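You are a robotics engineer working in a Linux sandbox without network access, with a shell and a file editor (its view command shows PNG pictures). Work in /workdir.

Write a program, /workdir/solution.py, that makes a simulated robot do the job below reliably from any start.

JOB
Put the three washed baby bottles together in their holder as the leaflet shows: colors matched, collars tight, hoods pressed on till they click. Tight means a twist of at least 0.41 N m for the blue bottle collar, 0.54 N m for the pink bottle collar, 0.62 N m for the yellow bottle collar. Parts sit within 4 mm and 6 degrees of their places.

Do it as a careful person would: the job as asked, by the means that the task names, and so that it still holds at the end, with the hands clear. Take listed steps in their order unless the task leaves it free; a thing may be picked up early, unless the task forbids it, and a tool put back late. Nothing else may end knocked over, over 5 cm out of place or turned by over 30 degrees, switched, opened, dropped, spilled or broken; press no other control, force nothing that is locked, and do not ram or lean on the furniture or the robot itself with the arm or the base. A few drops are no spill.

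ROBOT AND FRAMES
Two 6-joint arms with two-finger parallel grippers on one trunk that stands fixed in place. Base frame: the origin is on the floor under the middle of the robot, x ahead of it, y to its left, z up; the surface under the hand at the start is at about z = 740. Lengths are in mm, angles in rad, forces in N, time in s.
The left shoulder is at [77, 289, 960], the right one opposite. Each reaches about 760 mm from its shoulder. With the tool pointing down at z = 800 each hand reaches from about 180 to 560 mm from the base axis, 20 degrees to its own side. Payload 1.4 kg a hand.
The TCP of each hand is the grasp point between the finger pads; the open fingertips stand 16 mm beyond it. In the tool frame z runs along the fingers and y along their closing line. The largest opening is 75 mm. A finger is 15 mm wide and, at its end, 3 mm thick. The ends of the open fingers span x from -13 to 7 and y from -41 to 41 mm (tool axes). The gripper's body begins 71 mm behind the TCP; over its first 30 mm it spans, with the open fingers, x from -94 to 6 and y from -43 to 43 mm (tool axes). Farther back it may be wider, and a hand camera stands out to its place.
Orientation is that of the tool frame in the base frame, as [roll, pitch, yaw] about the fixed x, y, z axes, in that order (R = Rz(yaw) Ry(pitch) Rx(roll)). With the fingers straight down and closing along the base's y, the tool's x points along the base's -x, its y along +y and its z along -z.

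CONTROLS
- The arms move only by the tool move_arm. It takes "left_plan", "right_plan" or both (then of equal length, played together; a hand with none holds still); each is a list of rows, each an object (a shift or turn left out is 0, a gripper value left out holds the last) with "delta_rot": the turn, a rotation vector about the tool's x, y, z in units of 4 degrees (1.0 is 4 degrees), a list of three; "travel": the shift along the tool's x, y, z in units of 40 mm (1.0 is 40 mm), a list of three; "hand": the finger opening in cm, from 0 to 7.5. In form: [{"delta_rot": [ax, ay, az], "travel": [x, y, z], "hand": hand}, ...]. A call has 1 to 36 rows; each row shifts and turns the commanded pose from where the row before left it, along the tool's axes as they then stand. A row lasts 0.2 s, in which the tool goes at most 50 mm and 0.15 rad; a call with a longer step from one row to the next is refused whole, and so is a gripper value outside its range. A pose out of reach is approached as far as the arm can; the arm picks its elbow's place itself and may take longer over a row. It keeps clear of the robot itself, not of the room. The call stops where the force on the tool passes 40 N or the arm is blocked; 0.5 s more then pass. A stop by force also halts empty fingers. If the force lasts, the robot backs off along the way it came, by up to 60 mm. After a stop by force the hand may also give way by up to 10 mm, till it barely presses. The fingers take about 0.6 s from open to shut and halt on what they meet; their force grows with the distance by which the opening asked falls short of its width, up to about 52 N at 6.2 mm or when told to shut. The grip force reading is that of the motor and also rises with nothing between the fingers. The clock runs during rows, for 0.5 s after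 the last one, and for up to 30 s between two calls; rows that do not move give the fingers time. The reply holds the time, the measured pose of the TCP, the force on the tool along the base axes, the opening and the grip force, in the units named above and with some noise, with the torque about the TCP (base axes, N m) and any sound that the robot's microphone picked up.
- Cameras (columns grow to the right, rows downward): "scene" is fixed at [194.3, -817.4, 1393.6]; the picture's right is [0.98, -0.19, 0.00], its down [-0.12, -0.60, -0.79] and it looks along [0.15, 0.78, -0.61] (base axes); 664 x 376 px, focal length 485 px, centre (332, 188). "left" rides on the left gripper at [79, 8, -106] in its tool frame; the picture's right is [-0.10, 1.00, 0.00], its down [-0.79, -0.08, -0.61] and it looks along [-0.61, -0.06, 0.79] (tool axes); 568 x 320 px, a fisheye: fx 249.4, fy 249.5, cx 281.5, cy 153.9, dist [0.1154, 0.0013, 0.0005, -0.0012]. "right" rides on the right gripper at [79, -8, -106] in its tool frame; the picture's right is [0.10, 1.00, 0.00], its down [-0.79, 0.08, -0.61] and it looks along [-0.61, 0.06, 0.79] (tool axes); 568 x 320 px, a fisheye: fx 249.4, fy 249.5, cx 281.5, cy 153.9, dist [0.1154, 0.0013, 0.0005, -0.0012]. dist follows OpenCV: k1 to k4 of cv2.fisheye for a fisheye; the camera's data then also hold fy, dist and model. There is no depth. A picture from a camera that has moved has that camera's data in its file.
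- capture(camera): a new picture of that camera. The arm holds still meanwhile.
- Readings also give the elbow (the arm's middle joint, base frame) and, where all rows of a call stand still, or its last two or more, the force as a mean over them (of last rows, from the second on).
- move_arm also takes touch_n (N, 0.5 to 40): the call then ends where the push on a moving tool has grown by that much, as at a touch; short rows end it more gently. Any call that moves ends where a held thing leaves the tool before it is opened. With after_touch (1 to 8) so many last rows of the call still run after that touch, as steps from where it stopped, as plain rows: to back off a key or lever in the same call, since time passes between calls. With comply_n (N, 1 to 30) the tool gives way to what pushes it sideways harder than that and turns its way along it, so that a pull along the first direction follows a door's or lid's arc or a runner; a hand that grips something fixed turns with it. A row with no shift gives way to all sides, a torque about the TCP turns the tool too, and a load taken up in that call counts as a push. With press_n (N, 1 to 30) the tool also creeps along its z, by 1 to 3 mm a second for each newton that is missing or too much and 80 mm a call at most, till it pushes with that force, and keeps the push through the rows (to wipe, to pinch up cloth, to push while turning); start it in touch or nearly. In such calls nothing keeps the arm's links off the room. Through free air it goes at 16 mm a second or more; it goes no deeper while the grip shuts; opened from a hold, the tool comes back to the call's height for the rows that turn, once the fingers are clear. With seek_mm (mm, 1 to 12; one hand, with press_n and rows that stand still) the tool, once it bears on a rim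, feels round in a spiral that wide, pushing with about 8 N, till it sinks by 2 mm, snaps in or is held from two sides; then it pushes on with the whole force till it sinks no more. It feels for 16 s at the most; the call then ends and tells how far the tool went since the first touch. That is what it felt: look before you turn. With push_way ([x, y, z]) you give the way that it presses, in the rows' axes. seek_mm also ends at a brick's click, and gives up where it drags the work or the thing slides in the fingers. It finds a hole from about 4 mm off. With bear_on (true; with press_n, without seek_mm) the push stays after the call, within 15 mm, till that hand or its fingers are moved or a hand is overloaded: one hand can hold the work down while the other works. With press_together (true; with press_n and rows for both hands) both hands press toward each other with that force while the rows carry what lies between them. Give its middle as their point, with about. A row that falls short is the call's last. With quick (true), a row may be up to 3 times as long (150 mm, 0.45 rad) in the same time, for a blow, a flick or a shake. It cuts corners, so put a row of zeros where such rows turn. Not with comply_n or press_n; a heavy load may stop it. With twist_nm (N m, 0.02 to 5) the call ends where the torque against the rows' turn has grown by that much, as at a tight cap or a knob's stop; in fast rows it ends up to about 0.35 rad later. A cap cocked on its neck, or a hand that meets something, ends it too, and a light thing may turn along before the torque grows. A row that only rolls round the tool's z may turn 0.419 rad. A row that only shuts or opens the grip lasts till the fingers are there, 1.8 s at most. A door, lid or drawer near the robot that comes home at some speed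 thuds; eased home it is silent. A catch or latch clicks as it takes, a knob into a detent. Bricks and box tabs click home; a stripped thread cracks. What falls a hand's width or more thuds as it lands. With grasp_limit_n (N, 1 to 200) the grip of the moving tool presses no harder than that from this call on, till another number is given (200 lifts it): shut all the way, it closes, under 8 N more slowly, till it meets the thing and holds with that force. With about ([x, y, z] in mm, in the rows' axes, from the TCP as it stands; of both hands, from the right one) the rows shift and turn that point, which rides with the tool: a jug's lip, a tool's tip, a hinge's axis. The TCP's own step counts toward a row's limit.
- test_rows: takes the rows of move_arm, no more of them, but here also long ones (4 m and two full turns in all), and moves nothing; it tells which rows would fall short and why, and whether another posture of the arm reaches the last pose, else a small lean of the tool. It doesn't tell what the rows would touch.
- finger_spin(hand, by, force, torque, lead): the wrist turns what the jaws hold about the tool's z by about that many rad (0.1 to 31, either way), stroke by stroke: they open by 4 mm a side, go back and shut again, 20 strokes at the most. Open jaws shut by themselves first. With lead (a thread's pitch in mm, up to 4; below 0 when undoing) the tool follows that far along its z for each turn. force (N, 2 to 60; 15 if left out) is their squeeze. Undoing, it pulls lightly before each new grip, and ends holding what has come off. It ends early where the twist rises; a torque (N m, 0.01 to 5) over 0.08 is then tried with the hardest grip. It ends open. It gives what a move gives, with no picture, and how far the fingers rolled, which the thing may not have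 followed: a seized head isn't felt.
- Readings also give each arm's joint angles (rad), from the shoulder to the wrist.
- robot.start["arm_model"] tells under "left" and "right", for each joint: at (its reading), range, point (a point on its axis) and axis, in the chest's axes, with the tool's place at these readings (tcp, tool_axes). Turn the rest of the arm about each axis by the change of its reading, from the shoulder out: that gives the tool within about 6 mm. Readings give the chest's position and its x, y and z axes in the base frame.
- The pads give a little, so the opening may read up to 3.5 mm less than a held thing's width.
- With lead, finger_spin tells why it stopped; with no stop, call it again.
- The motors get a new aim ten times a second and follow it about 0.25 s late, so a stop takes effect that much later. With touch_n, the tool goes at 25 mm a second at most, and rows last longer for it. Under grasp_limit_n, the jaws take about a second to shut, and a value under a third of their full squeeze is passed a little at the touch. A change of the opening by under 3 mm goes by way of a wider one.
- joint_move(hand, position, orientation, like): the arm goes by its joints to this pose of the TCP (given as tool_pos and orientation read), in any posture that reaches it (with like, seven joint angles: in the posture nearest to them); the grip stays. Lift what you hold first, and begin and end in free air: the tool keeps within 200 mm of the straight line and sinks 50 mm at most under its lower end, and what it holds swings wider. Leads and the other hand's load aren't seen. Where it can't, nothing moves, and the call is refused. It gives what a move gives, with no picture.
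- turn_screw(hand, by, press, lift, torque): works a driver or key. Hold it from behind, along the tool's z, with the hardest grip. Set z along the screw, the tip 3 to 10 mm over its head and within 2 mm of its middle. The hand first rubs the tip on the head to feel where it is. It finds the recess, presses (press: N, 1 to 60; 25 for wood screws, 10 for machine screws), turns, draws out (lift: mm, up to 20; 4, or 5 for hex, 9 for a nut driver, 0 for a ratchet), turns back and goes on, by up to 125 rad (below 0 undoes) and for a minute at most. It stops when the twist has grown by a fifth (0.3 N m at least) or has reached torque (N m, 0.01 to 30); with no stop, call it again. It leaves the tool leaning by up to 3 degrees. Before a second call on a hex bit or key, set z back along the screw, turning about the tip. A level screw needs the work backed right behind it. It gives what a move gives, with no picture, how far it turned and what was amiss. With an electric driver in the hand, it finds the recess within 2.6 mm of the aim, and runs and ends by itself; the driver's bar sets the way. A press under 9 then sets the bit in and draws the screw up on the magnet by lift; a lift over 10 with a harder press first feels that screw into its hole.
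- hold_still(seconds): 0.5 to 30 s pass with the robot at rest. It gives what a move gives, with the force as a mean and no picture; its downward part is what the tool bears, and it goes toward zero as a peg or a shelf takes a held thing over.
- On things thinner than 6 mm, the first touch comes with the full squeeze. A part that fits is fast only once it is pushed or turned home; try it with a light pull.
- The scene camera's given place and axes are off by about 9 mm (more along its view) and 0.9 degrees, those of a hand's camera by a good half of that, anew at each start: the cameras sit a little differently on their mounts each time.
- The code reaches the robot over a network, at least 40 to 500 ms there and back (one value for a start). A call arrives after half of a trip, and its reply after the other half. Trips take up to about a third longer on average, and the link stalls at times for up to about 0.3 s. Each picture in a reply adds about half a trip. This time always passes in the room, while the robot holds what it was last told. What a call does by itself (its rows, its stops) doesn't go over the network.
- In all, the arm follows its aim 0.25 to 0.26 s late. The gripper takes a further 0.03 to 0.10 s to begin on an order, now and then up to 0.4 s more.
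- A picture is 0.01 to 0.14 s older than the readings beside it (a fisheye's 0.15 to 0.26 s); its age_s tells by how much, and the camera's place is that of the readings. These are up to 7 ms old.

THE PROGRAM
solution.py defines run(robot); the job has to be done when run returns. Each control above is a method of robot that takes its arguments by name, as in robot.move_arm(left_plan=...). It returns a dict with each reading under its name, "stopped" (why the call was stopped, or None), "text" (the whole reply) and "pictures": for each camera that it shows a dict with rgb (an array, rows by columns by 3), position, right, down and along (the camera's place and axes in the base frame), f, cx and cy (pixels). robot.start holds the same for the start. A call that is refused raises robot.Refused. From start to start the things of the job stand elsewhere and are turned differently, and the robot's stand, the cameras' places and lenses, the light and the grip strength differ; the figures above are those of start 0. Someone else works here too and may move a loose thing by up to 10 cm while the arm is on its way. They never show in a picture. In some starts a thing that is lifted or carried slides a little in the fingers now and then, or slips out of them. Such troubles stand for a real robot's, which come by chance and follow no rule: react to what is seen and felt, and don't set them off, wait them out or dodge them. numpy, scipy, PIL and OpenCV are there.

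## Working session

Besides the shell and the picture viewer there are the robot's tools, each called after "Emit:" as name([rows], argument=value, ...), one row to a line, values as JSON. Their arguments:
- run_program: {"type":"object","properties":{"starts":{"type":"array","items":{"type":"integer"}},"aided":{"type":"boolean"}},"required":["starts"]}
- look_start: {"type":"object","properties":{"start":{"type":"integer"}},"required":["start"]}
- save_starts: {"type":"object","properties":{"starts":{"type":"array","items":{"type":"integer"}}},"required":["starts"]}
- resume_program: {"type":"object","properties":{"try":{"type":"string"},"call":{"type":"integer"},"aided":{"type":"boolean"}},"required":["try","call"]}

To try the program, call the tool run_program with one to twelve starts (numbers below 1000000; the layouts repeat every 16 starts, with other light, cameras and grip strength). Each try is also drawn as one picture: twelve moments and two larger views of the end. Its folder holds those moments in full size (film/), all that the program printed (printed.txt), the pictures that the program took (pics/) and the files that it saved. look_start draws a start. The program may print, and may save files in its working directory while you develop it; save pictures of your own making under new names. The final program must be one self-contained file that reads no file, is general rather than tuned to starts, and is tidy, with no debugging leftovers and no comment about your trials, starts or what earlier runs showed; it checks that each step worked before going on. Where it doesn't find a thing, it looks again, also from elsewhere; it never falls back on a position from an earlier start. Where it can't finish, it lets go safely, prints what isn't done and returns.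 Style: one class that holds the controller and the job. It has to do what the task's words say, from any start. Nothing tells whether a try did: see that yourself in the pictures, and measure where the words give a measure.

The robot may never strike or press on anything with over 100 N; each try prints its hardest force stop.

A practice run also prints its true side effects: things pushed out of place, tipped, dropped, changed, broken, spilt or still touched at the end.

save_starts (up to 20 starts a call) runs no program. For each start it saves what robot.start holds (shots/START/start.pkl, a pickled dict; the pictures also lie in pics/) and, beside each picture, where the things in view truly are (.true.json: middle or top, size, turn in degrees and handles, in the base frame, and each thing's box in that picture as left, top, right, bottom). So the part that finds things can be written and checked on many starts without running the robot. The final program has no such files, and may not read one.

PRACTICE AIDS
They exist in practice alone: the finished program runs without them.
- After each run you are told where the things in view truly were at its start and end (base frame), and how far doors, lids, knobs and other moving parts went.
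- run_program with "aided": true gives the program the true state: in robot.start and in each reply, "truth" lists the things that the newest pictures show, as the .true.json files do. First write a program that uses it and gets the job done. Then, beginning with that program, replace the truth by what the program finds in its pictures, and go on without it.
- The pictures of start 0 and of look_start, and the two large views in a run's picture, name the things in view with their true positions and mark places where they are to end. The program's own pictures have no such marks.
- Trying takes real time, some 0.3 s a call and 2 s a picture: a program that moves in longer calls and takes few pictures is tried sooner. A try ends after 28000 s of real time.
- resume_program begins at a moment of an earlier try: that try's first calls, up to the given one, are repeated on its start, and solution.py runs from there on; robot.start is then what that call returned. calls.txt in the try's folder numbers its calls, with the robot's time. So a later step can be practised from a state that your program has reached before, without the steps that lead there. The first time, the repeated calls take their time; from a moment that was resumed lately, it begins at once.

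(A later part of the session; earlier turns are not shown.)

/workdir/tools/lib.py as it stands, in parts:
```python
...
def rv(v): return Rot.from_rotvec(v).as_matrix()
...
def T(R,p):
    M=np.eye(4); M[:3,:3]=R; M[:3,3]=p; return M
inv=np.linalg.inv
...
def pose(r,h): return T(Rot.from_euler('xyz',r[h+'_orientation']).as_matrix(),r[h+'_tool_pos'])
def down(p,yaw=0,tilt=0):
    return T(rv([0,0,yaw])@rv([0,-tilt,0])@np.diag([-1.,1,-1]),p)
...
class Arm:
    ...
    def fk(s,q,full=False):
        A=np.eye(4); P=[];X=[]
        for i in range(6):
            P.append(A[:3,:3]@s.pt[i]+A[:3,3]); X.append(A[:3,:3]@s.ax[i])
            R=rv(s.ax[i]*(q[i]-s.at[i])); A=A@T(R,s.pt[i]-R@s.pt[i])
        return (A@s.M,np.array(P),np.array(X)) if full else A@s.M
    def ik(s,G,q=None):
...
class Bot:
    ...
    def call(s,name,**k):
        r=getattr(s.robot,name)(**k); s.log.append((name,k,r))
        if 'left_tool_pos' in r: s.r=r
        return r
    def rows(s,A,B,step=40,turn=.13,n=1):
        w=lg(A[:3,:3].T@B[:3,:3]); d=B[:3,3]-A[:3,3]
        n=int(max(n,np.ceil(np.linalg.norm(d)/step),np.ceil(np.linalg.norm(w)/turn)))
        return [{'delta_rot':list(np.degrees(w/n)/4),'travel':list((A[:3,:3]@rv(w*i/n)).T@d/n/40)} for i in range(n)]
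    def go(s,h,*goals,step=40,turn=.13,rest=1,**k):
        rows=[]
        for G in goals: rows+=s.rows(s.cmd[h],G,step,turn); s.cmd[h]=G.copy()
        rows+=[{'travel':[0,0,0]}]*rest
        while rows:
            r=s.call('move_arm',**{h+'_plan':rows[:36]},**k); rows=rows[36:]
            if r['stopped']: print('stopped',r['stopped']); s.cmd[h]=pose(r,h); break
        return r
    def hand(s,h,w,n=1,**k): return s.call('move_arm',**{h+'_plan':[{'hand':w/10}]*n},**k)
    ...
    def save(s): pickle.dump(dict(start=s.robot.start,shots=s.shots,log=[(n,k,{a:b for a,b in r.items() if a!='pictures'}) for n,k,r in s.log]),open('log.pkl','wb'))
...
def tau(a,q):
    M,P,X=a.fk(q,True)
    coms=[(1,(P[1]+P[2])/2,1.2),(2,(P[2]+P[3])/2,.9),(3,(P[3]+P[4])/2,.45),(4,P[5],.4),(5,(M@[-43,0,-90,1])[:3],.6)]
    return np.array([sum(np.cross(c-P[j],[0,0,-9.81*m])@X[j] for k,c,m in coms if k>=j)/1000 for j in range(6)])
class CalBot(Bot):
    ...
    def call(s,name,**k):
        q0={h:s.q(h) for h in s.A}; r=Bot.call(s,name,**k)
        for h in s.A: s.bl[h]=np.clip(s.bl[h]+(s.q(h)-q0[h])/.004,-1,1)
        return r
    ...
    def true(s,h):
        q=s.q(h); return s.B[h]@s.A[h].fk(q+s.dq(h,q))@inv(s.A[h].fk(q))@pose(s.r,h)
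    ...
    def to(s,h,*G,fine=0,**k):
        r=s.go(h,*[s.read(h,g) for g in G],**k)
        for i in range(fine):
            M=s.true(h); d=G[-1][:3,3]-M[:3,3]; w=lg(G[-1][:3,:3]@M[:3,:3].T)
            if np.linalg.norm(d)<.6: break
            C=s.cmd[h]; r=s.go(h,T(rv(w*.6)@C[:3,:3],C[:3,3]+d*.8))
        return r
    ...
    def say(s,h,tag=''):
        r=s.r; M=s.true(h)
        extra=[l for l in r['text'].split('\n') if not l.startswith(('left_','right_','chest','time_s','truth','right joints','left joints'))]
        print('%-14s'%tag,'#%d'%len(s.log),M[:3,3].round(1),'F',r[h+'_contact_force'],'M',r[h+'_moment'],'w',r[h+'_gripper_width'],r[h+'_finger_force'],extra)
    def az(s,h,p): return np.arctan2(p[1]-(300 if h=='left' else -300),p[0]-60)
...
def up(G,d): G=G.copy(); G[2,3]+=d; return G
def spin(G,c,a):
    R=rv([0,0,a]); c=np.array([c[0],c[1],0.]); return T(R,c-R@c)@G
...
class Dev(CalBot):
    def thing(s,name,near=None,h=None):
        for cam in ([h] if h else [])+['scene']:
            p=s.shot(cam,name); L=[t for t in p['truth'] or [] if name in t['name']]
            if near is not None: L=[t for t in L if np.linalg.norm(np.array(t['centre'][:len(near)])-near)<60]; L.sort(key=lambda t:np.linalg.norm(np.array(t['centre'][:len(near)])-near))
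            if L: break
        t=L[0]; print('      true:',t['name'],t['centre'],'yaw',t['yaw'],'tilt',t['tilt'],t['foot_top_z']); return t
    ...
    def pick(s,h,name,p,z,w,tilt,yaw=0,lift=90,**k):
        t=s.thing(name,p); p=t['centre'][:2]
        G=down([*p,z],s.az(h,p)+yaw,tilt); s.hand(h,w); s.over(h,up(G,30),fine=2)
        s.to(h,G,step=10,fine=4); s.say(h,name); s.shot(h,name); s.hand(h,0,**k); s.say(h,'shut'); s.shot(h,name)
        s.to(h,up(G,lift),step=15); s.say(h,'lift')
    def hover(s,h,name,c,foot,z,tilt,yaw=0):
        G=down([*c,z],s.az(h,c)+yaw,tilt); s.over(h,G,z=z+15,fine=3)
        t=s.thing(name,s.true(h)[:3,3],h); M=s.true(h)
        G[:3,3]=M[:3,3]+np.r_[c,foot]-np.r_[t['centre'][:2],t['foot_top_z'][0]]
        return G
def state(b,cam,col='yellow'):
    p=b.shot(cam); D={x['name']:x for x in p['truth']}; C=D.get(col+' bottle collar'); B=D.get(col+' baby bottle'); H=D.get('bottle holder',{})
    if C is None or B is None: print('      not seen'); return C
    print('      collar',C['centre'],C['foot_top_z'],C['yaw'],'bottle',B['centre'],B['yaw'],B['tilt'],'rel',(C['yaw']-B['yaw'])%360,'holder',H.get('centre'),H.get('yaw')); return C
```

View /workdir/view/a.png

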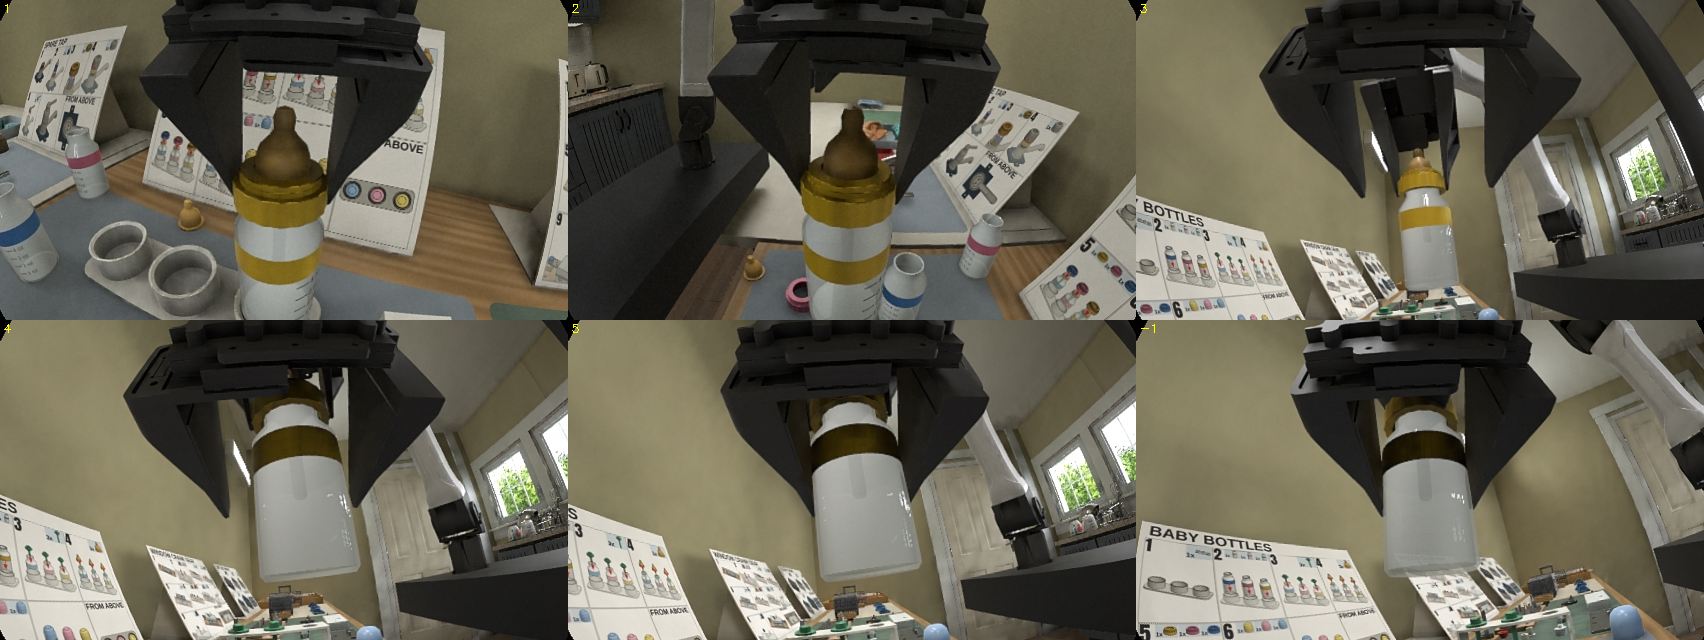

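```bash
cd /workdir
cat > tools/stiff.py <<'E'
import sys; sys.path.insert(0,'/workdir/tools')
from lib import *
st=pickle.load(open('shots/0/start.pkl','rb'))
def chain(h,parts):
    A=Arm(st,h); cmd=pose(st,h); out=[]
    for run,n in parts:
        D=pickle.load(open(run+'/log.pkl','rb'))
        for n,k,r in D['log'][1:n+1]:
            if n!='move_arm' or h+'_plan' not in k: continue
            for row in k[h+'_plan']:
                cmd=cmd@T(rv(np.radians(4*np.array(row.get('delta_rot',[0,0,0]),float))),40*np.array(row.get('travel',[0,0,0]),float))
            q=np.array(r[h+'_joint angles'])[J]; M,P,Ax=A.fk(q,True)
            qc=A.ik(cmd@inv(pose(r,h))@M,q)
            if qc is None: continue
            Jm=np.vstack([np.cross(Ax,M[:3,3]-P).T/1000,Ax.T]); t=-Jm.T@np.r_[r[h+'_contact_force'],r[h+'_moment']]
            out.append(np.r_[qc-q,t])
    return np.array(out)
base=[('runs/007_start0',51),('runs/009_start0',78),('runs/011_start0',99),('runs/012_start0',154)]
O=np.vstack([chain('right',base+[('runs/013_start0',99)]),chain('right',base+[('runs/014_start0',99)])[-25:]])
for j in range(6):
    X=O[:,j];Y=O[:,6+j]; k=np.polyfit(X,Y,1); print(j,'kp',k,'res',(Y-np.polyval(k,X)).std().round(3),'sd',Y.std().round(3),'dq deg',np.degrees(np.percentile(X,[0,5,25,75,95,100])))
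for o in O[-62:-20]: print(np.degrees(o[:6]),o[6:])
E
python tools/stiff.py
```

```text
0 kp [63.86  0.09] res 0.333 sd 0.478 dq deg [-0.81 -0.38 -0.22  0.01  0.45  1.84]
1 kp [58.55 -0.69] res 1.235 sd 2.024 dq deg [-1.11 -0.18  0.59  2.07  3.99  8.93]
2 kp [40.37  0.64] res 1.269 sd 1.538 dq deg [-3.33 -2.48 -1.93  0.4   1.03  2.09]
3 kp [-4.14 -0.31] res 0.748 sd 0.76 dq deg [-9.06 -3.37 -1.14  0.72  2.09  7.85]
4 kp [3.25 0.04] res 0.134 sd 0.148 dq deg [-1.08 -0.53 -0.19  1.28  2.51  5.38]
5 kp [ 9.86 -0.02] res 0.086 sd 0.312 dq deg [-1.71 -0.53 -0.22  0.3   1.45 12.4 ]
[-0.15 -0.19 -1.95  0.72 -0.1   0.05] [-0.43  0.15  0.25  0.18  0.1  -0.01]
[ 0.05  3.46  0.75 -3.94  0.76 -0.55] [ 0.48  5.05  3.13  0.37  0.08 -0.11]
[ 0.41  3.97 -0.12 -3.38  3.24  1.18] [ 0.24  4.59  2.05 -0.25  0.29  0.1 ]
[-0.01  4.16 -0.4  -2.54  2.81  0.99] [-0.21  5.03  1.98 -0.41  0.27  0.08]
[-0.21  4.24 -0.77 -1.66  2.39  1.09] [-0.19  3.34  0.12 -1.23  0.1   0.24]
[-0.2   0.69 -2.13  2.14  0.96 -0.84] [-0.45 -0.69 -0.64 -0.14  0.22 -0.14]
[-0.18  0.81 -2.2   2.13  0.9  -0.19] [-0.29  0.    0.2   0.23  0.13 -0.1 ]
[-0.09  1.66 -2.23  1.35  0.15 -0.2 ] [-0.6  -0.33 -1.55 -1.11  0.2  -0.18]
[-0.11  1.59 -2.15  1.05 -0.19  0.02] [-0.66 -0.55 -1.59 -1.08  0.16 -0.15]
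[-0.03  1.45 -2.03  0.69  0.11  0.13] [-0.56 -0.35 -1.58 -1.16  0.2  -0.2 ]
[-0.03  1.48 -2.09  0.81  0.21  0.11] [-0.04 -0.11 -0.56 -0.45  0.01 -0.08]
[ 0.08  7.15  0.83 -5.46  1.38 -0.62] [ 0.76  9.75  4.68 -0.22  0.32 -0.17]
[ 0.66  7.17  0.77 -4.99  3.93  1.43] [ 0.27  8.88  3.48 -0.66  0.46  0.1 ]
[ 0.3   5.4   0.14  4.18  0.92 -0.09] [ 0.8   4.34  1.45 -0.12 -0.2  -0.02]
[ 0.06  5.31  0.41  6.26 -0.96  1.38] [-0.23  6.52  3.11  0.49 -0.36  0.23]
[-0.03  0.68 -1.84  6.18 -1.05 -0.97] [-0.12 -0.67 -0.08  0.38 -0.02 -0.19]
[-0.03  0.69 -2.06  1.73 -0.38 -0.26] [-0.23 -0.39  0.13  0.3   0.03 -0.11]
[-0.31  0.37 -1.85  1.86 -0.24 -0.6 ] [-0.32 -0.66 -0.2   0.15  0.04 -0.04]
[-0.31  0.15 -1.97  1.24 -0.31 -0.08] [-0.21 -0.55  0.29  0.49 -0.    0.03]
[-0.3   0.1  -2.04  0.84 -0.11  0.05] [-0.33 -0.63  0.18  0.4   0.06 -0.04]
[-0.35  0.26 -2.06  0.84 -0.15 -0.12] [ 0.1   0.48  1.22  0.79 -0.07  0.06]
[ 0.15  7.9   1.32 -6.87  1.85 -0.83] [ 0.83 10.01  4.38 -0.55  0.32 -0.23]
[ 0.55  8.12  0.74 -5.33  4.42  1.44] [ 0.63  9.4   3.48 -0.73  0.4   0.18]
[ 0.04  7.9   0.68 -3.18  3.53  1.95] [-0.32  9.2   3.   -0.86  0.4   0.27]
[-0.81  7.59  0.46 -1.55  1.37  2.44] [-0.87  7.85  2.07 -1.09 -0.01  0.39]
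[-0.33  0.17 -2.18  3.49  0.31 -0.6 ] [-0.14 -1.18 -0.9  -0.1   0.06 -0.1 ]
[-0.35  0.21 -2.2   1.97  0.23 -0.28] [-0.15 -0.7   0.75  0.89  0.12 -0.15]
[-0.21  0.77 -1.92  0.75  0.04 -0.18] [-0.61 -0.87 -1.38 -0.71  0.19 -0.12]
[-0.26  0.51 -2.19  0.54 -0.16  0.04] [-0.26 -0.73 -0.63 -0.23  0.04 -0.11]
[-0.19  0.15 -2.17  0.3  -0.06  0.1 ] [-0.48 -0.84 -0.53 -0.09  0.09 -0.07]
[-0.19  0.4  -2.26  0.47  0.07  0.14] [-0.13  0.15  0.16  0.07 -0.01  0.  ]
[ 0.48  8.93  1.65 -9.06  2.21 -1.09] [ 0.79 11.08  3.98 -1.12  0.47 -0.27]
[0.7  6.72 1.11 2.89 3.84 0.77] [0.83 5.93 2.69 0.28 0.31 0.18]
[ 0.44  5.76  0.9   6.64  0.75 -0.22] [ 0.29  5.75  3.39  1.16 -0.   -0.13]
[ 0.02  5.25  0.94  7.85 -1.08  0.98] [ 0.56  3.34  2.37  0.74 -0.31  0.16]
[-0.17 -0.43 -1.84  3.37  0.71 -1.71] [-0.11  0.47  0.78  0.65  0.12 -0.31]
[-0.15 -0.09 -1.86  1.57  0.74 -0.35] [-0.07 -0.47  0.08  0.28  0.1  -0.09]
[-0.19 -0.05 -1.59  0.77 -0.17 -0.25] [ 0.03  0.42  2.09  1.51 -0.05 -0.11]
[-0.11 -0.32 -1.2   0.43  0.13 -0.21] [-0.01 -0.14  0.83  0.68 -0.02 -0.06]
[-0.24 -0.28 -0.84  0.07 -0.06 -0.23] [ 0.02  0.2   2.56  1.94  0.01 -0.11]
[-0.19  0.06 -1.39  0.63 -0.12 -0.13] [ 0.22  0.66  1.95  1.27 -0.08 -0.05]
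[ 0.01 -0.   -2.46  1.09  0.84  0.1 ] [-0.06 -1.42 -1.01 -0.17  0.08  0.03]
```

```bash
cd /workdir; python - <<'E'
import sys; sys.path.insert(0,'/workdir/tools')
from lib import *
st=pickle.load(open('shots/0/start.pkl','rb')); h='right'
cmd=pose(st,h)
for run,n in [('runs/007_start0',51),('runs/009_start0',78),('runs/011_start0',99),('runs/012_start0',60)]:
    D=pickle.load(open(run+'/log.pkl','rb')); print(run); out=[]
    for i,(n,k,r) in enumerate(D['log'][1:n+1]):
        if n!='move_arm' or h+'_plan' not in k: continue
        for row in k[h+'_plan']:
            cmd=cmd@T(rv(np.radians(4*np.array(row.get('delta_rot',[0,0,0]),float))),40*np.array(row.get('travel',[0,0,0]),float))
        d=cmd[:3,3]-r[h+'_tool_pos']; out.append('%d%s:%d,%d,%d(%.0f)'%(i+2,'h%d'%(k[h+'_plan'][0]['hand']*10) if 'hand' in k[h+'_plan'][0] else '',*np.rint(d),r[h+'_contact_force'][2]))
    print(' '.join(out))
E
```

```text
runs/007_start0
2:4,3,-1(-2) 5:0,0,0(-2) 7:1,0,-1(-2) 10:-1,0,-3(3) 11:-1,-1,-3(2) 12:-1,-1,-3(3) 14:-1,-1,-4(2) 15:-1,-1,-3(4) 16:-1,-2,-3(1) 17:-1,-2,-3(2) 19h0:-2,-2,-4(1) 21:3,0,6(-4) 24:-1,-2,-5(1) 25:0,-3,-5(2) 26:0,-3,-5(2) 29:0,-3,-6(1) 30:1,-3,-6(2) 31:0,-3,-6(1) 32:0,-4,-6(1) 33:0,-3,-6(0) 34:0,-3,-7(4) 35:-1,-3,-11(6) 36:-1,-3,-15(7) 37:-1,-3,-18(9) 40:-1,-3,-11(5) 41:-1,-4,-11(5) 42:-1,-3,-11(5) 43:-1,-3,-11(7) 45:-1,-2,-11(6) 46:-1,-2,-7(5) 47:-2,-2,-4(1) 48:-1,-2,0(1) 50:-2,-3,-15(8) 51h65:-2,-3,-16(0) 52:3,-1,6(-4)
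runs/009_start0
4h40:2,-1,6(-1) 5:-3,-1,-6(3) 6:-2,-1,-4(1) 7:-1,0,-5(2) 8:-2,0,-4(1) 9:-3,0,-5(2) 10:-3,0,-4(2) 12h0:-3,0,-4(1) 14:1,-1,5(-3) 15:1,1,-8(2) 16:1,1,-6(1) 17:1,2,-5(-1) 18:1,2,-4(-1) 20:0,-1,-1(2) 21:1,0,-1(0) 22:1,0,-2(-1) 23:2,0,-3(-1) 25:-1,-1,-5(2) 26:-2,0,-7(2) 27:-2,0,-5(2) 28:-2,1,-4(1) 30:-1,-2,-6(2) 31:-2,-1,-7(2) 32:-3,-1,-7(2) 33:-3,-1,-6(-0) 35:-2,0,-7(1) 36:-1,-1,-7(3) 37:-1,-1,-8(2) 38:-2,-1,-9(2) 40h35:-4,-1,-9(3) 41:1,0,8(-2) 44h50:1,0,8(-3) 45:-4,1,-5(3) 46:-4,0,-3(1) 47:-4,-1,-3(3) 48:-4,0,-4(2) 49:-10,2,-9(5) 50:-9,2,-6(2) 51:-5,1,-4(1) 52:-1,0,-1(0) 54h0:1,0,-1(2) 56:3,0,5(-3) 57:0,2,-8(2) 58:0,1,-8(1) 59:1,1,-6(0) 60:1,1,-4(-1) 62:2,-1,6(1) 63:1,-2,4(1) 64:1,-2,4(1) 65:0,-2,3(1) 67:0,-2,-4(2) 68:0,-3,-7(3) 69:0,-3,-7(1) 70:0,-3,-7(1) 72:0,-3,-7(2) 73:-1,-3,-7(2) 74:-2,-4,-10(4) 75:-2,-3,-13(5) 77h45:-2,-4,-14(0) 78:2,-2,8(-3)
runs/011_start0
4h70:2,-2,8(-1) 5:-2,-2,-5(2) 6:-3,0,-5(1) 7:-3,-1,-5(2) 8:-1,-3,-4(2) 9:-1,-2,-5(2) 10:0,0,-3(0) 11:1,1,-2(2) 12:0,1,-2(1) 14h0:-1,0,-3(1) 16:3,1,5(-4) 17:0,2,-8(2) 18:0,3,-6(2) 19:-1,3,-7(1) 20:-1,4,-6(1) 22:1,0,0(1) 23:0,1,-4(1) 24:0,1,-7(2) 25:0,0,-9(2) 27:1,-2,-5(1) 28:1,-2,-8(1) 29:1,-2,-7(1) 30:0,-2,-7(1) 32:1,-3,-4(1) 33:1,-3,-8(2) 34:1,-3,-7(2) 36:2,-2,0(-2) 37:0,-2,-7(1) 38:-3,-2,-12(4) 39:-4,-3,-15(3) 41:-1,-3,-11(4) 42:-1,-3,-14(6) 43:-1,-3,-16(7) 44:-1,-3,-19(8) 45:-2,-3,-22(10) 47:0,-3,-21(9) 48:2,-3,-20(8) 52h64:0,-3,-8(2) 54:0,-3,-4(0) 55h0:0,-3,-4(0) 56:1,-3,-4(1) 57:3,-2,-3(-1) 61h64:3,-2,-4(0) 63:2,-2,-3(-0) 64h0:2,-1,-3(1) 65:3,-3,-3(1) 66:5,-3,-4(0) 70h64:5,-2,-4(0) 72:3,-2,-5(0) 73h0:3,-2,-5(1) 74:4,-3,-4(2) 75:5,-3,-4(-0) 79h64:5,-2,-4(-0) 81:3,-2,-4(-0) 82h0:3,-2,-4(0) 83:3,-2,-4(2) 84:5,-4,-5(0) 88h64:5,-3,-5(-1) 90:4,-2,-5(-1) 91h0:4,-2,-5(-0) 92:5,-3,-5(2) 93:6,-4,-5(0) 97h64:5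,-1,-5(-1) 99:3,-1,-6(0) 100h0:4,-1,-6(1)
runs/012_start0
2h64:4,-1,-6(-0) 4:4,0,-7(-0) 5:5,0,-7(-0) 6h0:4,0,-7(0) 7:3,-1,-27(12) 8:2,-2,-27(11) 9:3,-3,-27(9) 10:2,-5,-26(8) 11:3,-4,-10(-1) 12h64:3,-5,-10(0) 14:4,-1,-6(0) 15:4,0,-5(-1) 16:4,-1,-5(0) 17h0:3,-1,-5(0) 18:2,-1,-26(12) 19:2,-3,-26(10) 20:2,-4,-26(8) 21:2,-5,-25(6) 22:2,-4,-7(-2) 23h64:2,-5,-8(-0) 25:4,0,-4(-0) 26:4,0,-3(-1) 27:5,-1,-3(-1) 28h0:5,-1,-3(0) 29:3,-1,-23(10) 30:3,-3,-23(11) 31:3,-5,-23(9) 32:2,-5,-22(7) 33:2,-4,-5(-1) 34h64:3,-6,-5(0) 36:4,0,-5(0) 37:4,0,-4(-0) 38:4,0,-3(0) 39h0:4,0,-3(-0) 40:3,-1,-24(11) 41:2,-3,-23(10) 42:2,-4,-23(9) 43:2,-4,-22(7) 44:3,-4,-6(-1) 45h64:3,-5,-7(-0) 47:4,0,-5(0) 48:5,1,-4(-0) 49:5,1,-2(-1) 50h0:5,1,-3(-0) 51:4,0,-23(10) 52:3,-2,-23(9) 53:4,-4,-23(9) 54:3,-5,-22(8) 55:3,-5,-5(-1) 56h64:4,-6,-4(0) 58:4,0,-4(-0) 59:6,-1,-2(-0) 60:4,-1,-3(-0) 61h0:4,-1,-3(-0)
```

```bash
cd /workdir; python - <<'E'
import sys; sys.path.insert(0,'/workdir/tools')
from lib import *
st=pickle.load(open('shots/0/start.pkl','rb')); h='right'
for last in('013','014'):
  cmd=pose(st,h)
  for run,n in [('runs/007_start0',51),('runs/009_start0',78),('runs/011_start0',99),('runs/012_start0',154),('runs/%s_start0'%last,99)]:
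    D=pickle.load(open(run+'/log.pkl','rb')); out=[]
    for i,(n,k,r) in enumerate(D['log'][1:n+1]):
        if n!='move_arm' or h+'_plan' not in k: continue
        for row in k[h+'_plan']:
            cmd=cmd@T(rv(np.radians(4*np.array(row.get('delta_rot',[0,0,0]),float))),40*np.array(row.get('travel',[0,0,0]),float))
        d=cmd[:3,3]-r[h+'_tool_pos']; out.append('%d%s:%d,%d,%d(%.0f)'%(i+2,'h%d'%(k[h+'_plan'][0]['hand']*10) if 'hand' in k[h+'_plan'][0] else '',*np.rint(d),r[h+'_contact_force'][2]))
    if run[5:8]>='012': print(run,' '.join(out[-62:]))
D=pickle.load(open('runs/013_start0/log.pkl','rb')); print(D['log'][6][1],D['log'][6][2]['text'])
E
```

```text
runs/012_start0 87:2,-5,-25(10) 88:3,-4,-5(-0) 89h64:5,-3,-4(-0) 91:5,-1,-5(1) 92:6,0,-3(-0) 93:6,0,-2(0) 94h0:5,0,-3(0) 95:5,0,-23(10) 96:4,-3,-23(11) 97:4,-5,-23(9) 98:3,-6,-23(8) 99:3,-5,-4(-0) 100h64:3,-6,-4(-0) 102:6,0,-4(-0) 103:5,0,-3(0) 104h0:5,0,-3(0) 105:4,0,-24(10) 106:4,-3,-24(11) 107:4,-4,-24(10) 108:3,-5,-23(8) 109:3,-4,-5(-0) 110h64:3,-3,-5(1) 112:4,0,-3(0) 113:6,0,-2(-1) 114:6,0,-1(-0) 115h0:6,0,-1(-1) 116:5,0,-22(9) 117:5,-3,-22(10) 118:6,-6,-22(9) 119:4,-7,-21(8) 120:4,-5,-3(-0) 121h64:5,-2,-3(-0) 123:4,0,-4(0) 124:5,0,-3(0) 125:5,0,-2(-1) 126h0:4,-1,-2(0) 127:4,-1,-23(10) 128:4,-4,-23(12) 129:4,-5,-23(9) 130:3,-6,-22(8) 131:3,-5,-4(-1) 132h64:3,-6,-5(1) 134:4,-1,-3(0) 135:5,-1,-1(0) 136:5,-1,-1(0) 137h0:4,-1,-2(1) 138:3,-1,-22(10) 139:3,-4,-23(10) 140:3,-5,-22(10) 141:2,-6,-22(8) 142:1,-4,-5(-0) 143h64:1,-5,-6(1) 145:5,1,-2(0) 146:5,1,-2(0) 147:4,0,-2(-1) 148h0:4,1,-2(0) 149:4,0,-23(11) 150:4,-3,-23(11) 151:5,-4,-23(8) 152:3,-6,-22(10) 153:4,-4,-5(-0) 154h64:3,-5,-5(1)
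runs/013_start0 3:7,0,6(-1) 4:8,1,10(-2) 5:9,1,11(-3) 6h0:9,1,11(0) 7:5,-1,-26(12) 8:7,-4,-26(12) 9:6,-6,-26(13) 10:4,-7,-26(10) 11:3,-4,3(-2) 12h64:4,-3,3(-0) 14:5,0,-3(0) 15:5,1,-2(-0) 16:6,1,-1(0) 17h0:6,1,-1(0) 18:1,-4,-53(25) 19:0,-5,-54(23) 20:-29,-8,-52(11) 21:-38,-7,-58(15) 22:-15,-2,-5(-2) 23h64:3,2,3(-1) 25:3,-1,5(-2) 26:7,0,8(-2) 27:9,0,9(-2) 28h0:9,0,8(0) 29:2,-5,-57(28) 30:-1,-8,-57(26) 31:-8,-11,-58(26) 32:-11,-13,-58(22) 33:0,-4,5(-3) 34h64:5,-2,8(-3) 36:7,0,3(-2) 37:10,1,7(-2) 38:11,1,10(-2) 39h0:11,1,8(0) 40:4,-3,-61(32) 41:-33,-13,-64(16) 42:-44,-11,-63(13) 43:-47,-11,-62(8) 44:-1,-5,8(-0) 45h64:6,-2,9(-2)
runs/012_start0 87:2,-5,-25(10) 88:3,-4,-5(-0) 89h64:5,-3,-4(-0) 91:5,-1,-5(1) 92:6,0,-3(-0) 93:6,0,-2(0) 94h0:5,0,-3(0) 95:5,0,-23(10) 96:4,-3,-23(11) 97:4,-5,-23(9) 98:3,-6,-23(8) 99:3,-5,-4(-0) 100h64:3,-6,-4(-0) 102:6,0,-4(-0) 103:5,0,-3(0) 104h0:5,0,-3(0) 105:4,0,-24(10) 106:4,-3,-24(11) 107:4,-4,-24(10) 108:3,-5,-23(8) 109:3,-4,-5(-0) 110h64:3,-3,-5(1) 112:4,0,-3(0) 113:6,0,-2(-1) 114:6,0,-1(-0) 115h0:6,0,-1(-1) 116:5,0,-22(9) 117:5,-3,-22(10) 118:6,-6,-22(9) 119:4,-7,-21(8) 120:4,-5,-3(-0) 121h64:5,-2,-3(-0) 123:4,0,-4(0) 124:5,0,-3(0) 125:5,0,-2(-1) 126h0:4,-1,-2(0) 127:4,-1,-23(10) 128:4,-4,-23(12) 129:4,-5,-23(9) 130:3,-6,-22(8) 131:3,-5,-4(-1) 132h64:3,-6,-5(1) 134:4,-1,-3(0) 135:5,-1,-1(0) 136:5,-1,-1(0) 137h0:4,-1,-2(1) 138:3,-1,-22(10) 139:3,-4,-23(10) 140:3,-5,-22(10) 141:2,-6,-22(8) 142:1,-4,-5(-0) 143h64:1,-5,-6(1) 145:5,1,-2(0) 146:5,1,-2(0) 147:4,0,-2(-1) 148h0:4,1,-2(0) 149:4,0,-23(11) 150:4,-3,-23(11) 151:5,-4,-23(8) 152:3,-6,-22(10) 153:4,-4,-5(-0) 154h64:3,-5,-5(1)
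runs/014_start0 3:6,0,8(-1) 4:6,0,8(-1) 5:6,0,9(-1) 6:5,-1,7(-1) 7h0:6,0,6(0) 8:8,0,12(-3) 10:5,4,1(-4) 11:4,4,8(-4) 12:3,4,8(1) 13:2,3,8(2) 25:2,7,6(3) 27:2,9,6(2) 29:5,10,7(-0) 31:8,11,7(3) 33:10,11,7(2) 35:12,13,8(3) 37:14,14,7(4) 39:16,15,6(3) 41:18,17,4(3) 43:19,19,4(2) 45:20,21,3(2) 47:17,26,4(3) 49:15,27,3(3) 51:16,29,3(4) 53:11,30,3(2) 55:8,29,3(2)
{'right_plan': [{'delta_rot': [np.float64(0.0), np.float64(0.0), np.float64(0.0)], 'travel': [np.float64(0.1100267458939543), np.float64(-0.004808368629767356), np.float64(0.16694608344944045)]}, {'delta_rot': [np.float64(0.0), np.float64(0.0), np.float64(0.0)], 'travel': [np.float64(0.1100267458939543), np.float64(-0.004808368629767356), np.float64(0.16694608344944045)]}, {'delta_rot': [np.float64(0.0), np.float64(0.0), np.float64(0.0)], 'travel': [np.float64(0.1100267458939543), np.float64(-0.004808368629767356), np.float64(0.16694608344944045)]}, {'delta_rot': [np.float64(0.0), np.float64(0.0), np.float64(0.0)], 'travel': [np.float64(0.1100267458939543), np.float64(-0.004808368629767356), np.float64(0.16694608344944045)]}, {'delta_rot': [np.float64(0.0), np.float64(0.0), np.float64(0.0)], 'travel': [np.float64(0.1100267458939543), np.float64(-0.004808368629767356), np.float64(0.16694608344944045)]}, {'travel': [0, 0, 0]}]} time_s: 520.0
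left_tool_pos: [281.9, 419.1, 999.9]
left_orientation: [-3.138, 0.0, -2.744]
left_contact_force: [-0.5, 0.5, -0.4]
left_moment: [-0.01, -0.01, -0.02]
left_gripper_width: 75.1
left_finger_force: 0.0
left_joint angles: [-0.48, 0.091, 0.0, 1.651, 1.4, 1.567, -0.082]
left_elbow: [98.9, 320.0, 1222.9]
right_tool_pos: [510.1, -178.1, 852.0]
right_orientation: [3.114, 0.557, -2.522]
right_contact_force: [-0.7, -1.2, 12.5]
right_moment: [-0.1, 0.41, -0.03]
right_gripper_width: 49.0
right_finger_force: 51.7
right_joint angles: [0.213, 0.541, 0.0, 1.7, 0.393, 1.333, -0.354]
right_elbow: [213.1, -267.2, 1185.9]
right joints allow a turn about the tool's z of: [2.443, -1.745]
chest position: [-0.3, -0.1, 960.1]
chest axes: [[1.0, 0.0, 0.0003], [0.0, 1.0, 0.0], [-0.0003, 0.0, 1.0]]
```

```bash
cd /workdir; cat > tools/lag.py <<'E'
import sys; sys.path.insert(0,'/workdir/tools')
from lib import *
for run in sys.argv[1:]:
  D=pickle.load(open(run+'/log.pkl','rb')); st=D['start']
  for h in('left','right'):
    A=Arm(st,h); cmd=pose(st,h); O=[]; q0=np.array(st[h+'_joint angles'])[J]
    for i,(n,k,r) in enumerate(D['log'][1:]):
        if n=='joint_move': print('joint_move')
        if n!='move_arm' or h+'_plan' not in k: continue
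        for row in k[h+'_plan']:
            cmd=cmd@T(rv(np.radians(4*np.array(row.get('delta_rot',[0,0,0]),float))),40*np.array(row.get('travel',[0,0,0]),float))
        q=np.array(r[h+'_joint angles'])[J]; M=A.fk(q); qc=A.ik(cmd@inv(pose(r,h))@M,q)
        if qc is not None: O.append(np.r_[np.degrees(qc-q),np.degrees(q-q0),tau(A,q)])
        q0=q
    O=np.array(O); print(run,h,len(O))
    for j in range(6):
        p=O[O[:,6+j]>3,j]; m=O[O[:,6+j]<-3,j]; print('  j%d'%(j+1),'+',np.percentile(p,[10,50,90]),'-',np.percentile(m,[10,50,90]))
    if h=='right':
        for o in O[::2]: print(o[:6],o[6:12].round())
E
python tools/lag.py runs/004_start0 runs/004_start5
```

```text
runs/004_start0 left 50
  j1 + [-0.02  0.2   0.35] - [-0.37 -0.23  0.09]
  j2 + [0.46 0.7  1.26] - [-0.91 -0.67  0.14]
  j3 + [-0.21  0.44  0.69] - [-2.09 -0.98 -0.59]
  j4 + [0.25 0.5  1.28] - [-0.85 -0.39  0.36]
  j5 + [0.43 0.51 0.74] - [-0.76 -0.64 -0.38]
  j6 + [0.3  0.47 0.67] - [-0.69 -0.39 -0.17]
runs/004_start0 right 50
  j1 + [-0.02  0.17  0.29] - [-0.47 -0.31 -0.13]
  j2 + [0.48 0.67 0.86] - [-0.93 -0.51 -0.07]
  j3 + [-0.59  0.16  0.82] - [-0.93 -0.47  0.05]
  j4 + [0.09 0.43 0.89] - [-1.11 -0.45 -0.08]
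  j5 + [0.23 0.38 0.75] - [-0.52 -0.38 -0.24]
  j6 + [-0.1   0.23  0.48] - [-0.61 -0.39 -0.24]
[-0.43  0.46 -1.09  1.19  0.07 -0.52] [-41.  -5.  -3.   8.   1. -18.]
[-0.39  0.88 -0.94  0.92 -0.37 -0.44] [ -4.  53. -59.  31.  -8. -35.]
[ 0.42 -0.14  0.15  0.17 -0.41  0.36] [ 26.   1. -11.   5. -11.   3.]
[-0.65  0.77 -0.53  0.54 -0.06 -0.7 ] [ -9.  35. -63.  47.  -3. -26.]
[-0.1   0.28 -0.58  0.08 -0.4  -0.36] [-27.  -1.   6. -11. -10. -13.]
[-0.2  -0.04  0.54 -0.77 -0.41 -0.46] [ -1.  -6.  16. -11. -31. -36.]
[-0.05  0.    0.71 -0.33 -0.32 -0.16] [-0.  0.  0. -1. -0. -0.]
[ 0.27  0.25 -0.35 -0.73  0.18  0.29] [ 1.  1. -1.  0.  0.  1.]
[-0.31  0.48 -0.04 -1.14  0.35  0.46] [ -5.  11. -14. -22.   2.  21.]
[ 0.01 -1.    0.78 -0.45 -0.52 -0.7 ] [  6. -46.  88. -49.  -9. -18.]
[-0.35  0.27 -0.3  -0.07 -0.52 -0.35] [ -7.  17. -24.  -5. -19. -19.]
[-0.32  0.67 -0.6   0.39  0.29  0.12] [-17.  -1.   5.  26.  33.  81.]
[ 0.23 -1.08  0.07 -0.32  0.47 -0.34] [  3.  -1.  20. -10.   9.  -8.]
[ 0.09 -0.71  0.88 -0.72  0.5  -0.23] [ 0.  0.  0. -1.  0.  0.]
[ 0.12  0.42 -0.22  0.21  0.49  0.27] [ 0.  2. -3.  1.  0.  0.]
[ 0.24 -0.38  0.16  0.27  0.72 -0.55] [ 19. -13.  18.   2.   3. -14.]
[-0.18 -0.4   0.67 -1.06 -0.3  -0.02] [-22. -39.  37. -14. -32. -10.]
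[ 0.14  0.57  0.    0.38 -0.31  0.23] [18.  1.  1.  6. -1. 22.]
[-0.02  0.56  0.06  0.03  0.47 -0.11] [ 15.  58. -71.  36.   9.  36.]
[-0.3   0.56 -0.49  0.59  0.34 -0.36] [-14.  26. -25.  17. -10. -65.]
[-0.28  0.57  0.39 -0.24  0.25 -0.33] [-0.  0.  1. -1.  0.  0.]
[ 0.28  0.66 -0.53  0.54  0.37  0.22] [ 0.  1. -2.  1.  0.  0.]
[ 0.09  0.63 -0.53  0.61  0.32  0.14] [0. 0. 0. 0. 0. 0.]
[ 0.07  0.59 -0.46  0.58  0.32  0.12] [0. 0. 0. 0. 0. 0.]
[ 0.15  0.71 -0.71  0.8   0.39  0.2 ] [-0.  0.  0. -0.  0.  0.]
runs/004_start5 left 50
  j1 + [-0.02  0.12  0.29] - [-0.38 -0.16 -0.04]
  j2 + [0.36 0.5  0.63] - [-0.87 -0.53  0.27]
  j3 + [-0.23  0.45  0.7 ] - [-0.8  -0.44 -0.2 ]
  j4 + [0.01 0.28 0.62] - [-0.75 -0.56  0.03]
  j5 + [0.2  0.43 0.58] - [-0.63 -0.39 -0.2 ]
  j6 + [0.17 0.37 0.55] - [-0.48 -0.27 -0.19]
runs/004_start5 right 50
  j1 + [0.05 0.25 0.31] - [-0.14 -0.03  0.05]
  j2 + [0.46 0.73 1.11] - [-0.83 -0.5  -0.31]
  j3 + [-0.34  0.32  0.89] - [-1.05 -0.59 -0.03]
  j4 + [-0.01  0.37  0.83] - [-0.73 -0.4  -0.  ]
  j5 + [0.29 0.48 0.63] - [-0.54 -0.37  0.14]
  j6 + [0.08 0.29 0.5 ] - [-0.59 -0.31 -0.1 ]
[ 0.21 -0.95 -0.03 -0.04 -0.19  0.35] [ 1. -0. -8.  9. -0. 24.]
[ 0.01  1.14 -1.06  0.83 -0.15 -0.21] [ -4.  54. -59.  31.  -9. -36.]
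[ 0.01  0.57 -0.72  0.78 -0.69 -0.16] [ 26.   1. -11.   4. -10.   4.]
[-0.11  0.63 -0.59  0.3   0.44 -0.15] [ -9.  35. -63.  47.  -4. -27.]
[ 0.05  0.66 -0.35 -0.42 -0.37 -0.13] [-27.  -1.   6. -10. -10. -14.]
[-0.2   0.34  0.46 -0.37 -0.48 -0.6 ] [ -1.  -7.  17. -12. -31. -36.]
[-0.21  0.38  0.47 -0.31 -0.46 -0.5 ] [ 0. -0.  0. -1.  0.  0.]
[ 0.22  0.54 -0.73 -0.25  0.05  0.06] [ 1.  0. -1.  0.  0.  1.]
[-0.13  0.76 -0.76 -0.41  0.37  0.3 ] [ -5.  10. -13. -24.   2.  22.]
[ 0.37 -0.55  0.99 -0.32 -0.17 -0.32] [  6. -45.  86. -44. -10. -19.]
[-0.1   0.36 -0.05 -0.06 -0.52 -0.58] [ -7.  17. -24.  -5. -19. -19.]
[ 0.    0.48 -0.33  0.37  0.5   0.62] [-17.  -1.   5.  26.  33.  81.]
[ 0.28 -0.44 -0.16  0.04  0.63 -0.38] [  3.  -1.  19. -10.   9.  -8.]
[ 0.26 -0.55  0.54 -0.37  0.4  -0.4 ] [ 0.  0.  0. -1.  0.  0.]
[ 0.32  0.4  -0.    0.    0.48  0.18] [ 0.  2. -3.  1.  0.  0.]
[ 0.31 -0.94  1.04 -0.25  0.59 -0.69] [ 19. -13.  17.   2.   3. -14.]
[ 0.07 -0.41  0.64 -0.96 -0.27 -0.07] [-22. -39.  38. -14. -32.  -9.]
[ 0.05  0.41  0.72  0.02 -0.28  0.07] [18.  1.  1.  6. -1. 22.]
[ 0.26  0.79 -0.62  0.62  0.47  0.28] [ 15.  58. -70.  36.   9.  35.]
[-0.01  0.52  0.04 -0.12  0.33 -0.24] [-14.  26. -26.  19. -10. -65.]
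[ 0.01  0.31  1.   -0.86  0.33 -0.22] [ 0.  0.  1. -1.  0.  0.]
[ 0.39  0.37  0.03 -0.    0.44  0.21] [ 0.  1. -2.  1.  0.  0.]
[ 0.36  0.3   0.18 -0.09  0.44  0.3 ] [0. 0. 0. 0. 0. 0.]
[ 0.29  0.31  0.16 -0.05  0.32  0.23] [0. 0. 0. 0. 0. 0.]
[ 0.27  0.2   0.3  -0.07  0.31  0.21] [0. 0. 0. 0. 0. 0.]
```

```bash
cd /workdir
cat >> tools/lib.py <<'E'
KP=np.array([80,80,80,10,10,10.])
def loaded(b,h,K,W):
    A=b.A[h]; q=b.q(h); M,P,X=A.fk(q,True); Jm=np.vstack([np.cross(X,M[:3,3]-P).T/1000,X.T])
    qc=A.ik(K,q); return A.fk(qc+Jm.T@np.array(W,float)/KP)
E
cat > solution.py <<'E'
import sys; sys.path.insert(0,'/workdir/tools')
from lib import *
def run(robot):
    b=Dev(robot,0); h='right'; o='left'; t=.5; N='yellow bottle hood'
    def both(a,w):
        k={}
        for x,s in((h,-1),(o,1)):
            G=spin(b.cmd[x],w,s*a); k[x+'_plan']=b.rows(b.cmd[x],G,n=3)+Z*2; b.cmd[x]=G
        r=b.call('move_arm',**k); print(a,'Mz',r[h+'_moment'][2],r[o+'_moment'][2],[l for l in r['text'].split('\n') if not l.startswith(('left','right','chest','time_s','truth'))]); state(b,o)
        return (r[h+'_moment'][2]-r[o+'_moment'][2])/2
    try:
        C=state(b,h); c=np.array(C['centre'][:2])
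        G=down([*c,C['foot_top_z'][0]+13],b.az(h,c),t); b.to(h,G,fine=3,turn=.14); b.hand(h,0); G=b.true(h)
        b.to(h,up(G,60),step=10)
        w=[370,0]; b.to(h,up(G,130),down([*w,997],1.3,t),fine=3); b.say(h,'centre'); C=state(b,h); w=np.array(C['centre'][:2])
        b.to(o,down([w[0]-30,w[1]+110,960],-1.3,1.3),fine=1)
        b.to(o,down([*w,935],-1.3,1.3),step=15,fine=3); b.hand(o,0); state(b,o)
        while both(.04,w)<1.15: pass
        for i in range(4): b.call('hold_still',seconds=2); both(0,w)
        for i in range(12): both(-.04,w)
        for i in range(14):
            if both(.04,w)>1.15: break
        while both(-.04,w)>.2: pass
        b.hand(o,75); b.to(o,down([w[0]-60,w[1]+130,960],-1.1,1.3),down([300,300,1000],0,.5))
        b.to(h,up(G,130),up(G,45),fine=3); B=b.thing('yellow baby',c,h); G[:2,3]+=c-B['centre'][:2]
        b.to(h,up(G,36),fine=3); b.thing('yellow baby',c,h); b.to(h,G,step=6); b.say(h,'down'); state(b,h); b.go(h,up(b.cmd[h],-5)); b.hand(h,65); b.go(h,up(b.cmd[h],70)); C=state(b,h); c=np.array(C['centre'][:2])
        b.pick(h,N,[359,-77],762,70,t)
        G=b.hover(h,N,c,853,935,t)
        for d in (45,20,10): b.to(h,up(G,d),step=10,fine=3); b.say(h,'at %d'%d); b.thing(N,c,h)
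        b.to(h,up(G,3),step=3); b.say(h,'at 3'); b.thing(N,c,h); K=b.cmd[h].copy()
        for F in (5,10,15,20,25,30,35):
            r=b.go(h,loaded(b,h,K,[0,0,-F,0,0,0]),step=5,rest=3); b.say(h,'F %d'%F); b.thing(N,c,h)
            if 'click' in r['text']: break
        b.go(h,K,step=8); b.say(h,'unload'); b.hand(h,65); b.go(h,up(b.cmd[h],70)); b.thing(N,c,h); state(b,h)
    finally: b.save()
E
```

```text
(no output)
```

Emit:
resume_program(try="012_start0", call=382, aided=true)

```text
start 0: the program ran to its end; ended at 705 s after 165 calls; force stops 0; side effects: none; picture: runs/015_start0/film.png
truly, at the start (base frame, mm): bottle holder middle [501.0, -95.0, 758.0], turned -89.0 degrees; blue baby bottle middle [439.0, 88.0, 792.0], turned -38.0 degrees; bottle vent middle [370.0, -307.0, 789.0], turned -80.0 degrees; bottle nipple middle [220.0, 149.0, 758.0], turned 20.0 degrees; pink baby bottle middle [583.0, 171.0, 792.0], turned -73.0 degrees; bottle vent middle [427.0, -298.0, 789.0], turned -80.0 degrees; bottle nipple middle [597.0, -29.0, 758.0], turned 174.0 degrees; yellow baby bottle middle [342.0, -176.0, 792.0], turned 7.0 degrees; bottle vent middle [484.0, -288.0, 789.0], turned -80.0 degrees; bottle nipple middle [363.0, -389.0, 758.0], turned 122.0 degrees; blue bottle collar middle [268.0, -185.0, 750.0], turned -93.0 degrees; blue bottle hood middle [257.0, -358.0, 764.0], turned -27.0 degrees; pink bottle collar middle [308.0, 111.0, 750.0], turned -109.0 degrees; pink bottle hood middle [414.0, -114.0, 764.0], turned 4.0 degrees; yellow bottle collar middle [317.0, -15.0, 750.0], turned -86.0 degrees; yellow bottle hood middle [398.0, -20.0, 764.0], turned -25.0 degrees
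truly, at the end (base frame, mm): bottle holder middle [507.0, -93.0, 758.0], turned -88.0 degrees; blue baby bottle middle [439.0, 88.0, 792.0], turned -38.0 degrees; bottle nipple middle [220.0, 149.0, 758.0], turned 20.0 degrees; pink baby bottle middle [583.0, 171.0, 792.0], turned -73.0 degrees; bottle vent middle [422.0, -296.0, 789.0], turned -82.0 degrees; bottle nipple middle [597.0, -29.0, 758.0], turned 174.0 degrees; yellow baby bottle middle [509.0, -182.0, 798.0], turned -21.0 degrees; bottle vent middle [479.0, -288.0, 789.0], turned -83.0 degrees; blue bottle collar middle [268.0, -185.0, 750.0], turned -93.0 degrees; blue bottle hood middle [257.0, -358.0, 764.0], turned -27.0 degrees; pink bottle collar middle [308.0, 111.0, 750.0], turned -109.0 degrees; pink bottle hood middle [415.0, -115.0, 764.0], turned 3.0 degrees; yellow bottle collar middle [509.0, -182.0, 850.0], turned 66.0 degrees; yellow bottle hood middle [509.0, -182.0, 878.0], turned -48.0 degrees; vent drying stand middle [422.0, -295.0, 777.0], turned 8.0 degrees; tap dome middle [360.0, 305.0, 762.0], turned -90.0 degrees
M [0.05, -0.08, 0.07] w 47.9 52.0 []
      true: yellow bottle hood [510.0, -181.0, 934.0] yaw -47.0 tilt 1 [909.0, 958.0]
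at 45          #134 [ 507.7 -183.7  913.5] F [3.5, 1.0, 0.7] M [-0.07, 0.03, -0.05] w 47.9 52.0 []
      true: yellow bottle hood [509.0, -182.0, 918.0] yaw -47.0 tilt 1 [894.0, 942.0]
at 20          #139 [ 507.2 -183.5  889.6] F [1.5, 0.6, 0.4] M [-0.07, 0.01, -0.05] w 47.9 52.2 []
      true: yellow bottle hood [508.0, -182.0, 894.0] yaw -47.0 tilt 0 [870.0, 918.0]
at 10          #144 [ 508.  -183.8  880.2] F [4.1, 0.8, 0.5] M [-0.05, 0.08, -0.03] w 47.9 51.8 []
      true: yellow bottle hood [509.0, -183.0, 885.0] yaw -47.0 tilt 1 [860.0, 909.0]
at 3           #146 [ 508.  -184.6  878.2] F [-0.9, -1.2, 1.2] M [0.04, 0.03, 0.06] w 47.9 52.2 []
      true: yellow bottle hood [509.0, -183.0, 883.0] yaw -47.0 tilt 1 [859.0, 908.0]
F 5            #148 [ 507.5 -183.7  872.9] F [2.7, 0.9, 5.9] M [-0.01, 0.09, 0.04] w 47.9 52.0 []
      true: yellow bottle hood [509.0, -182.0, 879.0] yaw -48.0 tilt 1 [855.0, 903.0]
F 10           #150 [ 506.8 -184.5  871.1] F [-0.6, 0.9, 9.8] M [0.02, -0.02, 0.06] w 47.9 51.7 []
      true: yellow bottle hood [509.0, -182.0, 879.0] yaw -48.0 tilt 1 [854.0, 903.0]
F 15           #152 [ 505.5 -184.7  868.7] F [-1.9, 0.8, 13.9] M [0.15, -0.17, 0.0] w 47.9 52.0 ['heard: snap']
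      true: yellow bottle hood [509.0, -182.0, 878.0] yaw -48.0 tilt 0 [854.0, 902.0]
F 20           #154 [ 505.2 -184.3  867.5] F [-1.8, -0.2, 17.5] M [0.13, -0.22, 0.04] w 47.9 52.5 []
      true: yellow bottle hood [510.0, -182.0, 878.0] yaw -48.0 tilt 0 [854.0, 902.0]
F 25           #156 [ 502.8 -185.2  864.8] F [1.1, 0.8, 22.6] M [0.15, -0.11, 0.04] w 47.9 51.9 []
      true: yellow bottle hood [509.0, -182.0, 878.0] yaw -48.0 tilt 0 [854.0, 902.0]
F 30           #158 [ 501.4 -185.7  859.4] F [-0.8, 0.5, 26.0] M [0.14, -0.25, -0.04] w 47.9 51.2 []
      true: yellow bottle hood [509.0, -182.0, 878.0] yaw -48.0 tilt 0 [854.0, 902.0]
F 35           #160 [ 500.8 -186.   858.3] F [2.0, 1.5, 30.1] M [0.11, -0.11, 0.03] w 47.9 52.0 []
      true: yellow bottle hood [509.0, -182.0, 878.0] yaw -48.0 tilt 0 [854.0, 902.0]
unload         #162 [ 508.  -183.9  872.8] F [-4.3, -0.4, -1.0] M [0.12, -0.09, -0.03] w 47.9 51.6 []
      true: yellow bottle hood [509.0, -182.0, 878.0] yaw -48.0 tilt 0 [854.0, 902.0]
      collar [509.0, -182.0, 850.0] [840.0, 860.0] 66.0 bottle [509.0, -182.0, 798.0] -21.0 0 rel 87.0 holder [507.0, -93.0, 758.0] -88.0
```

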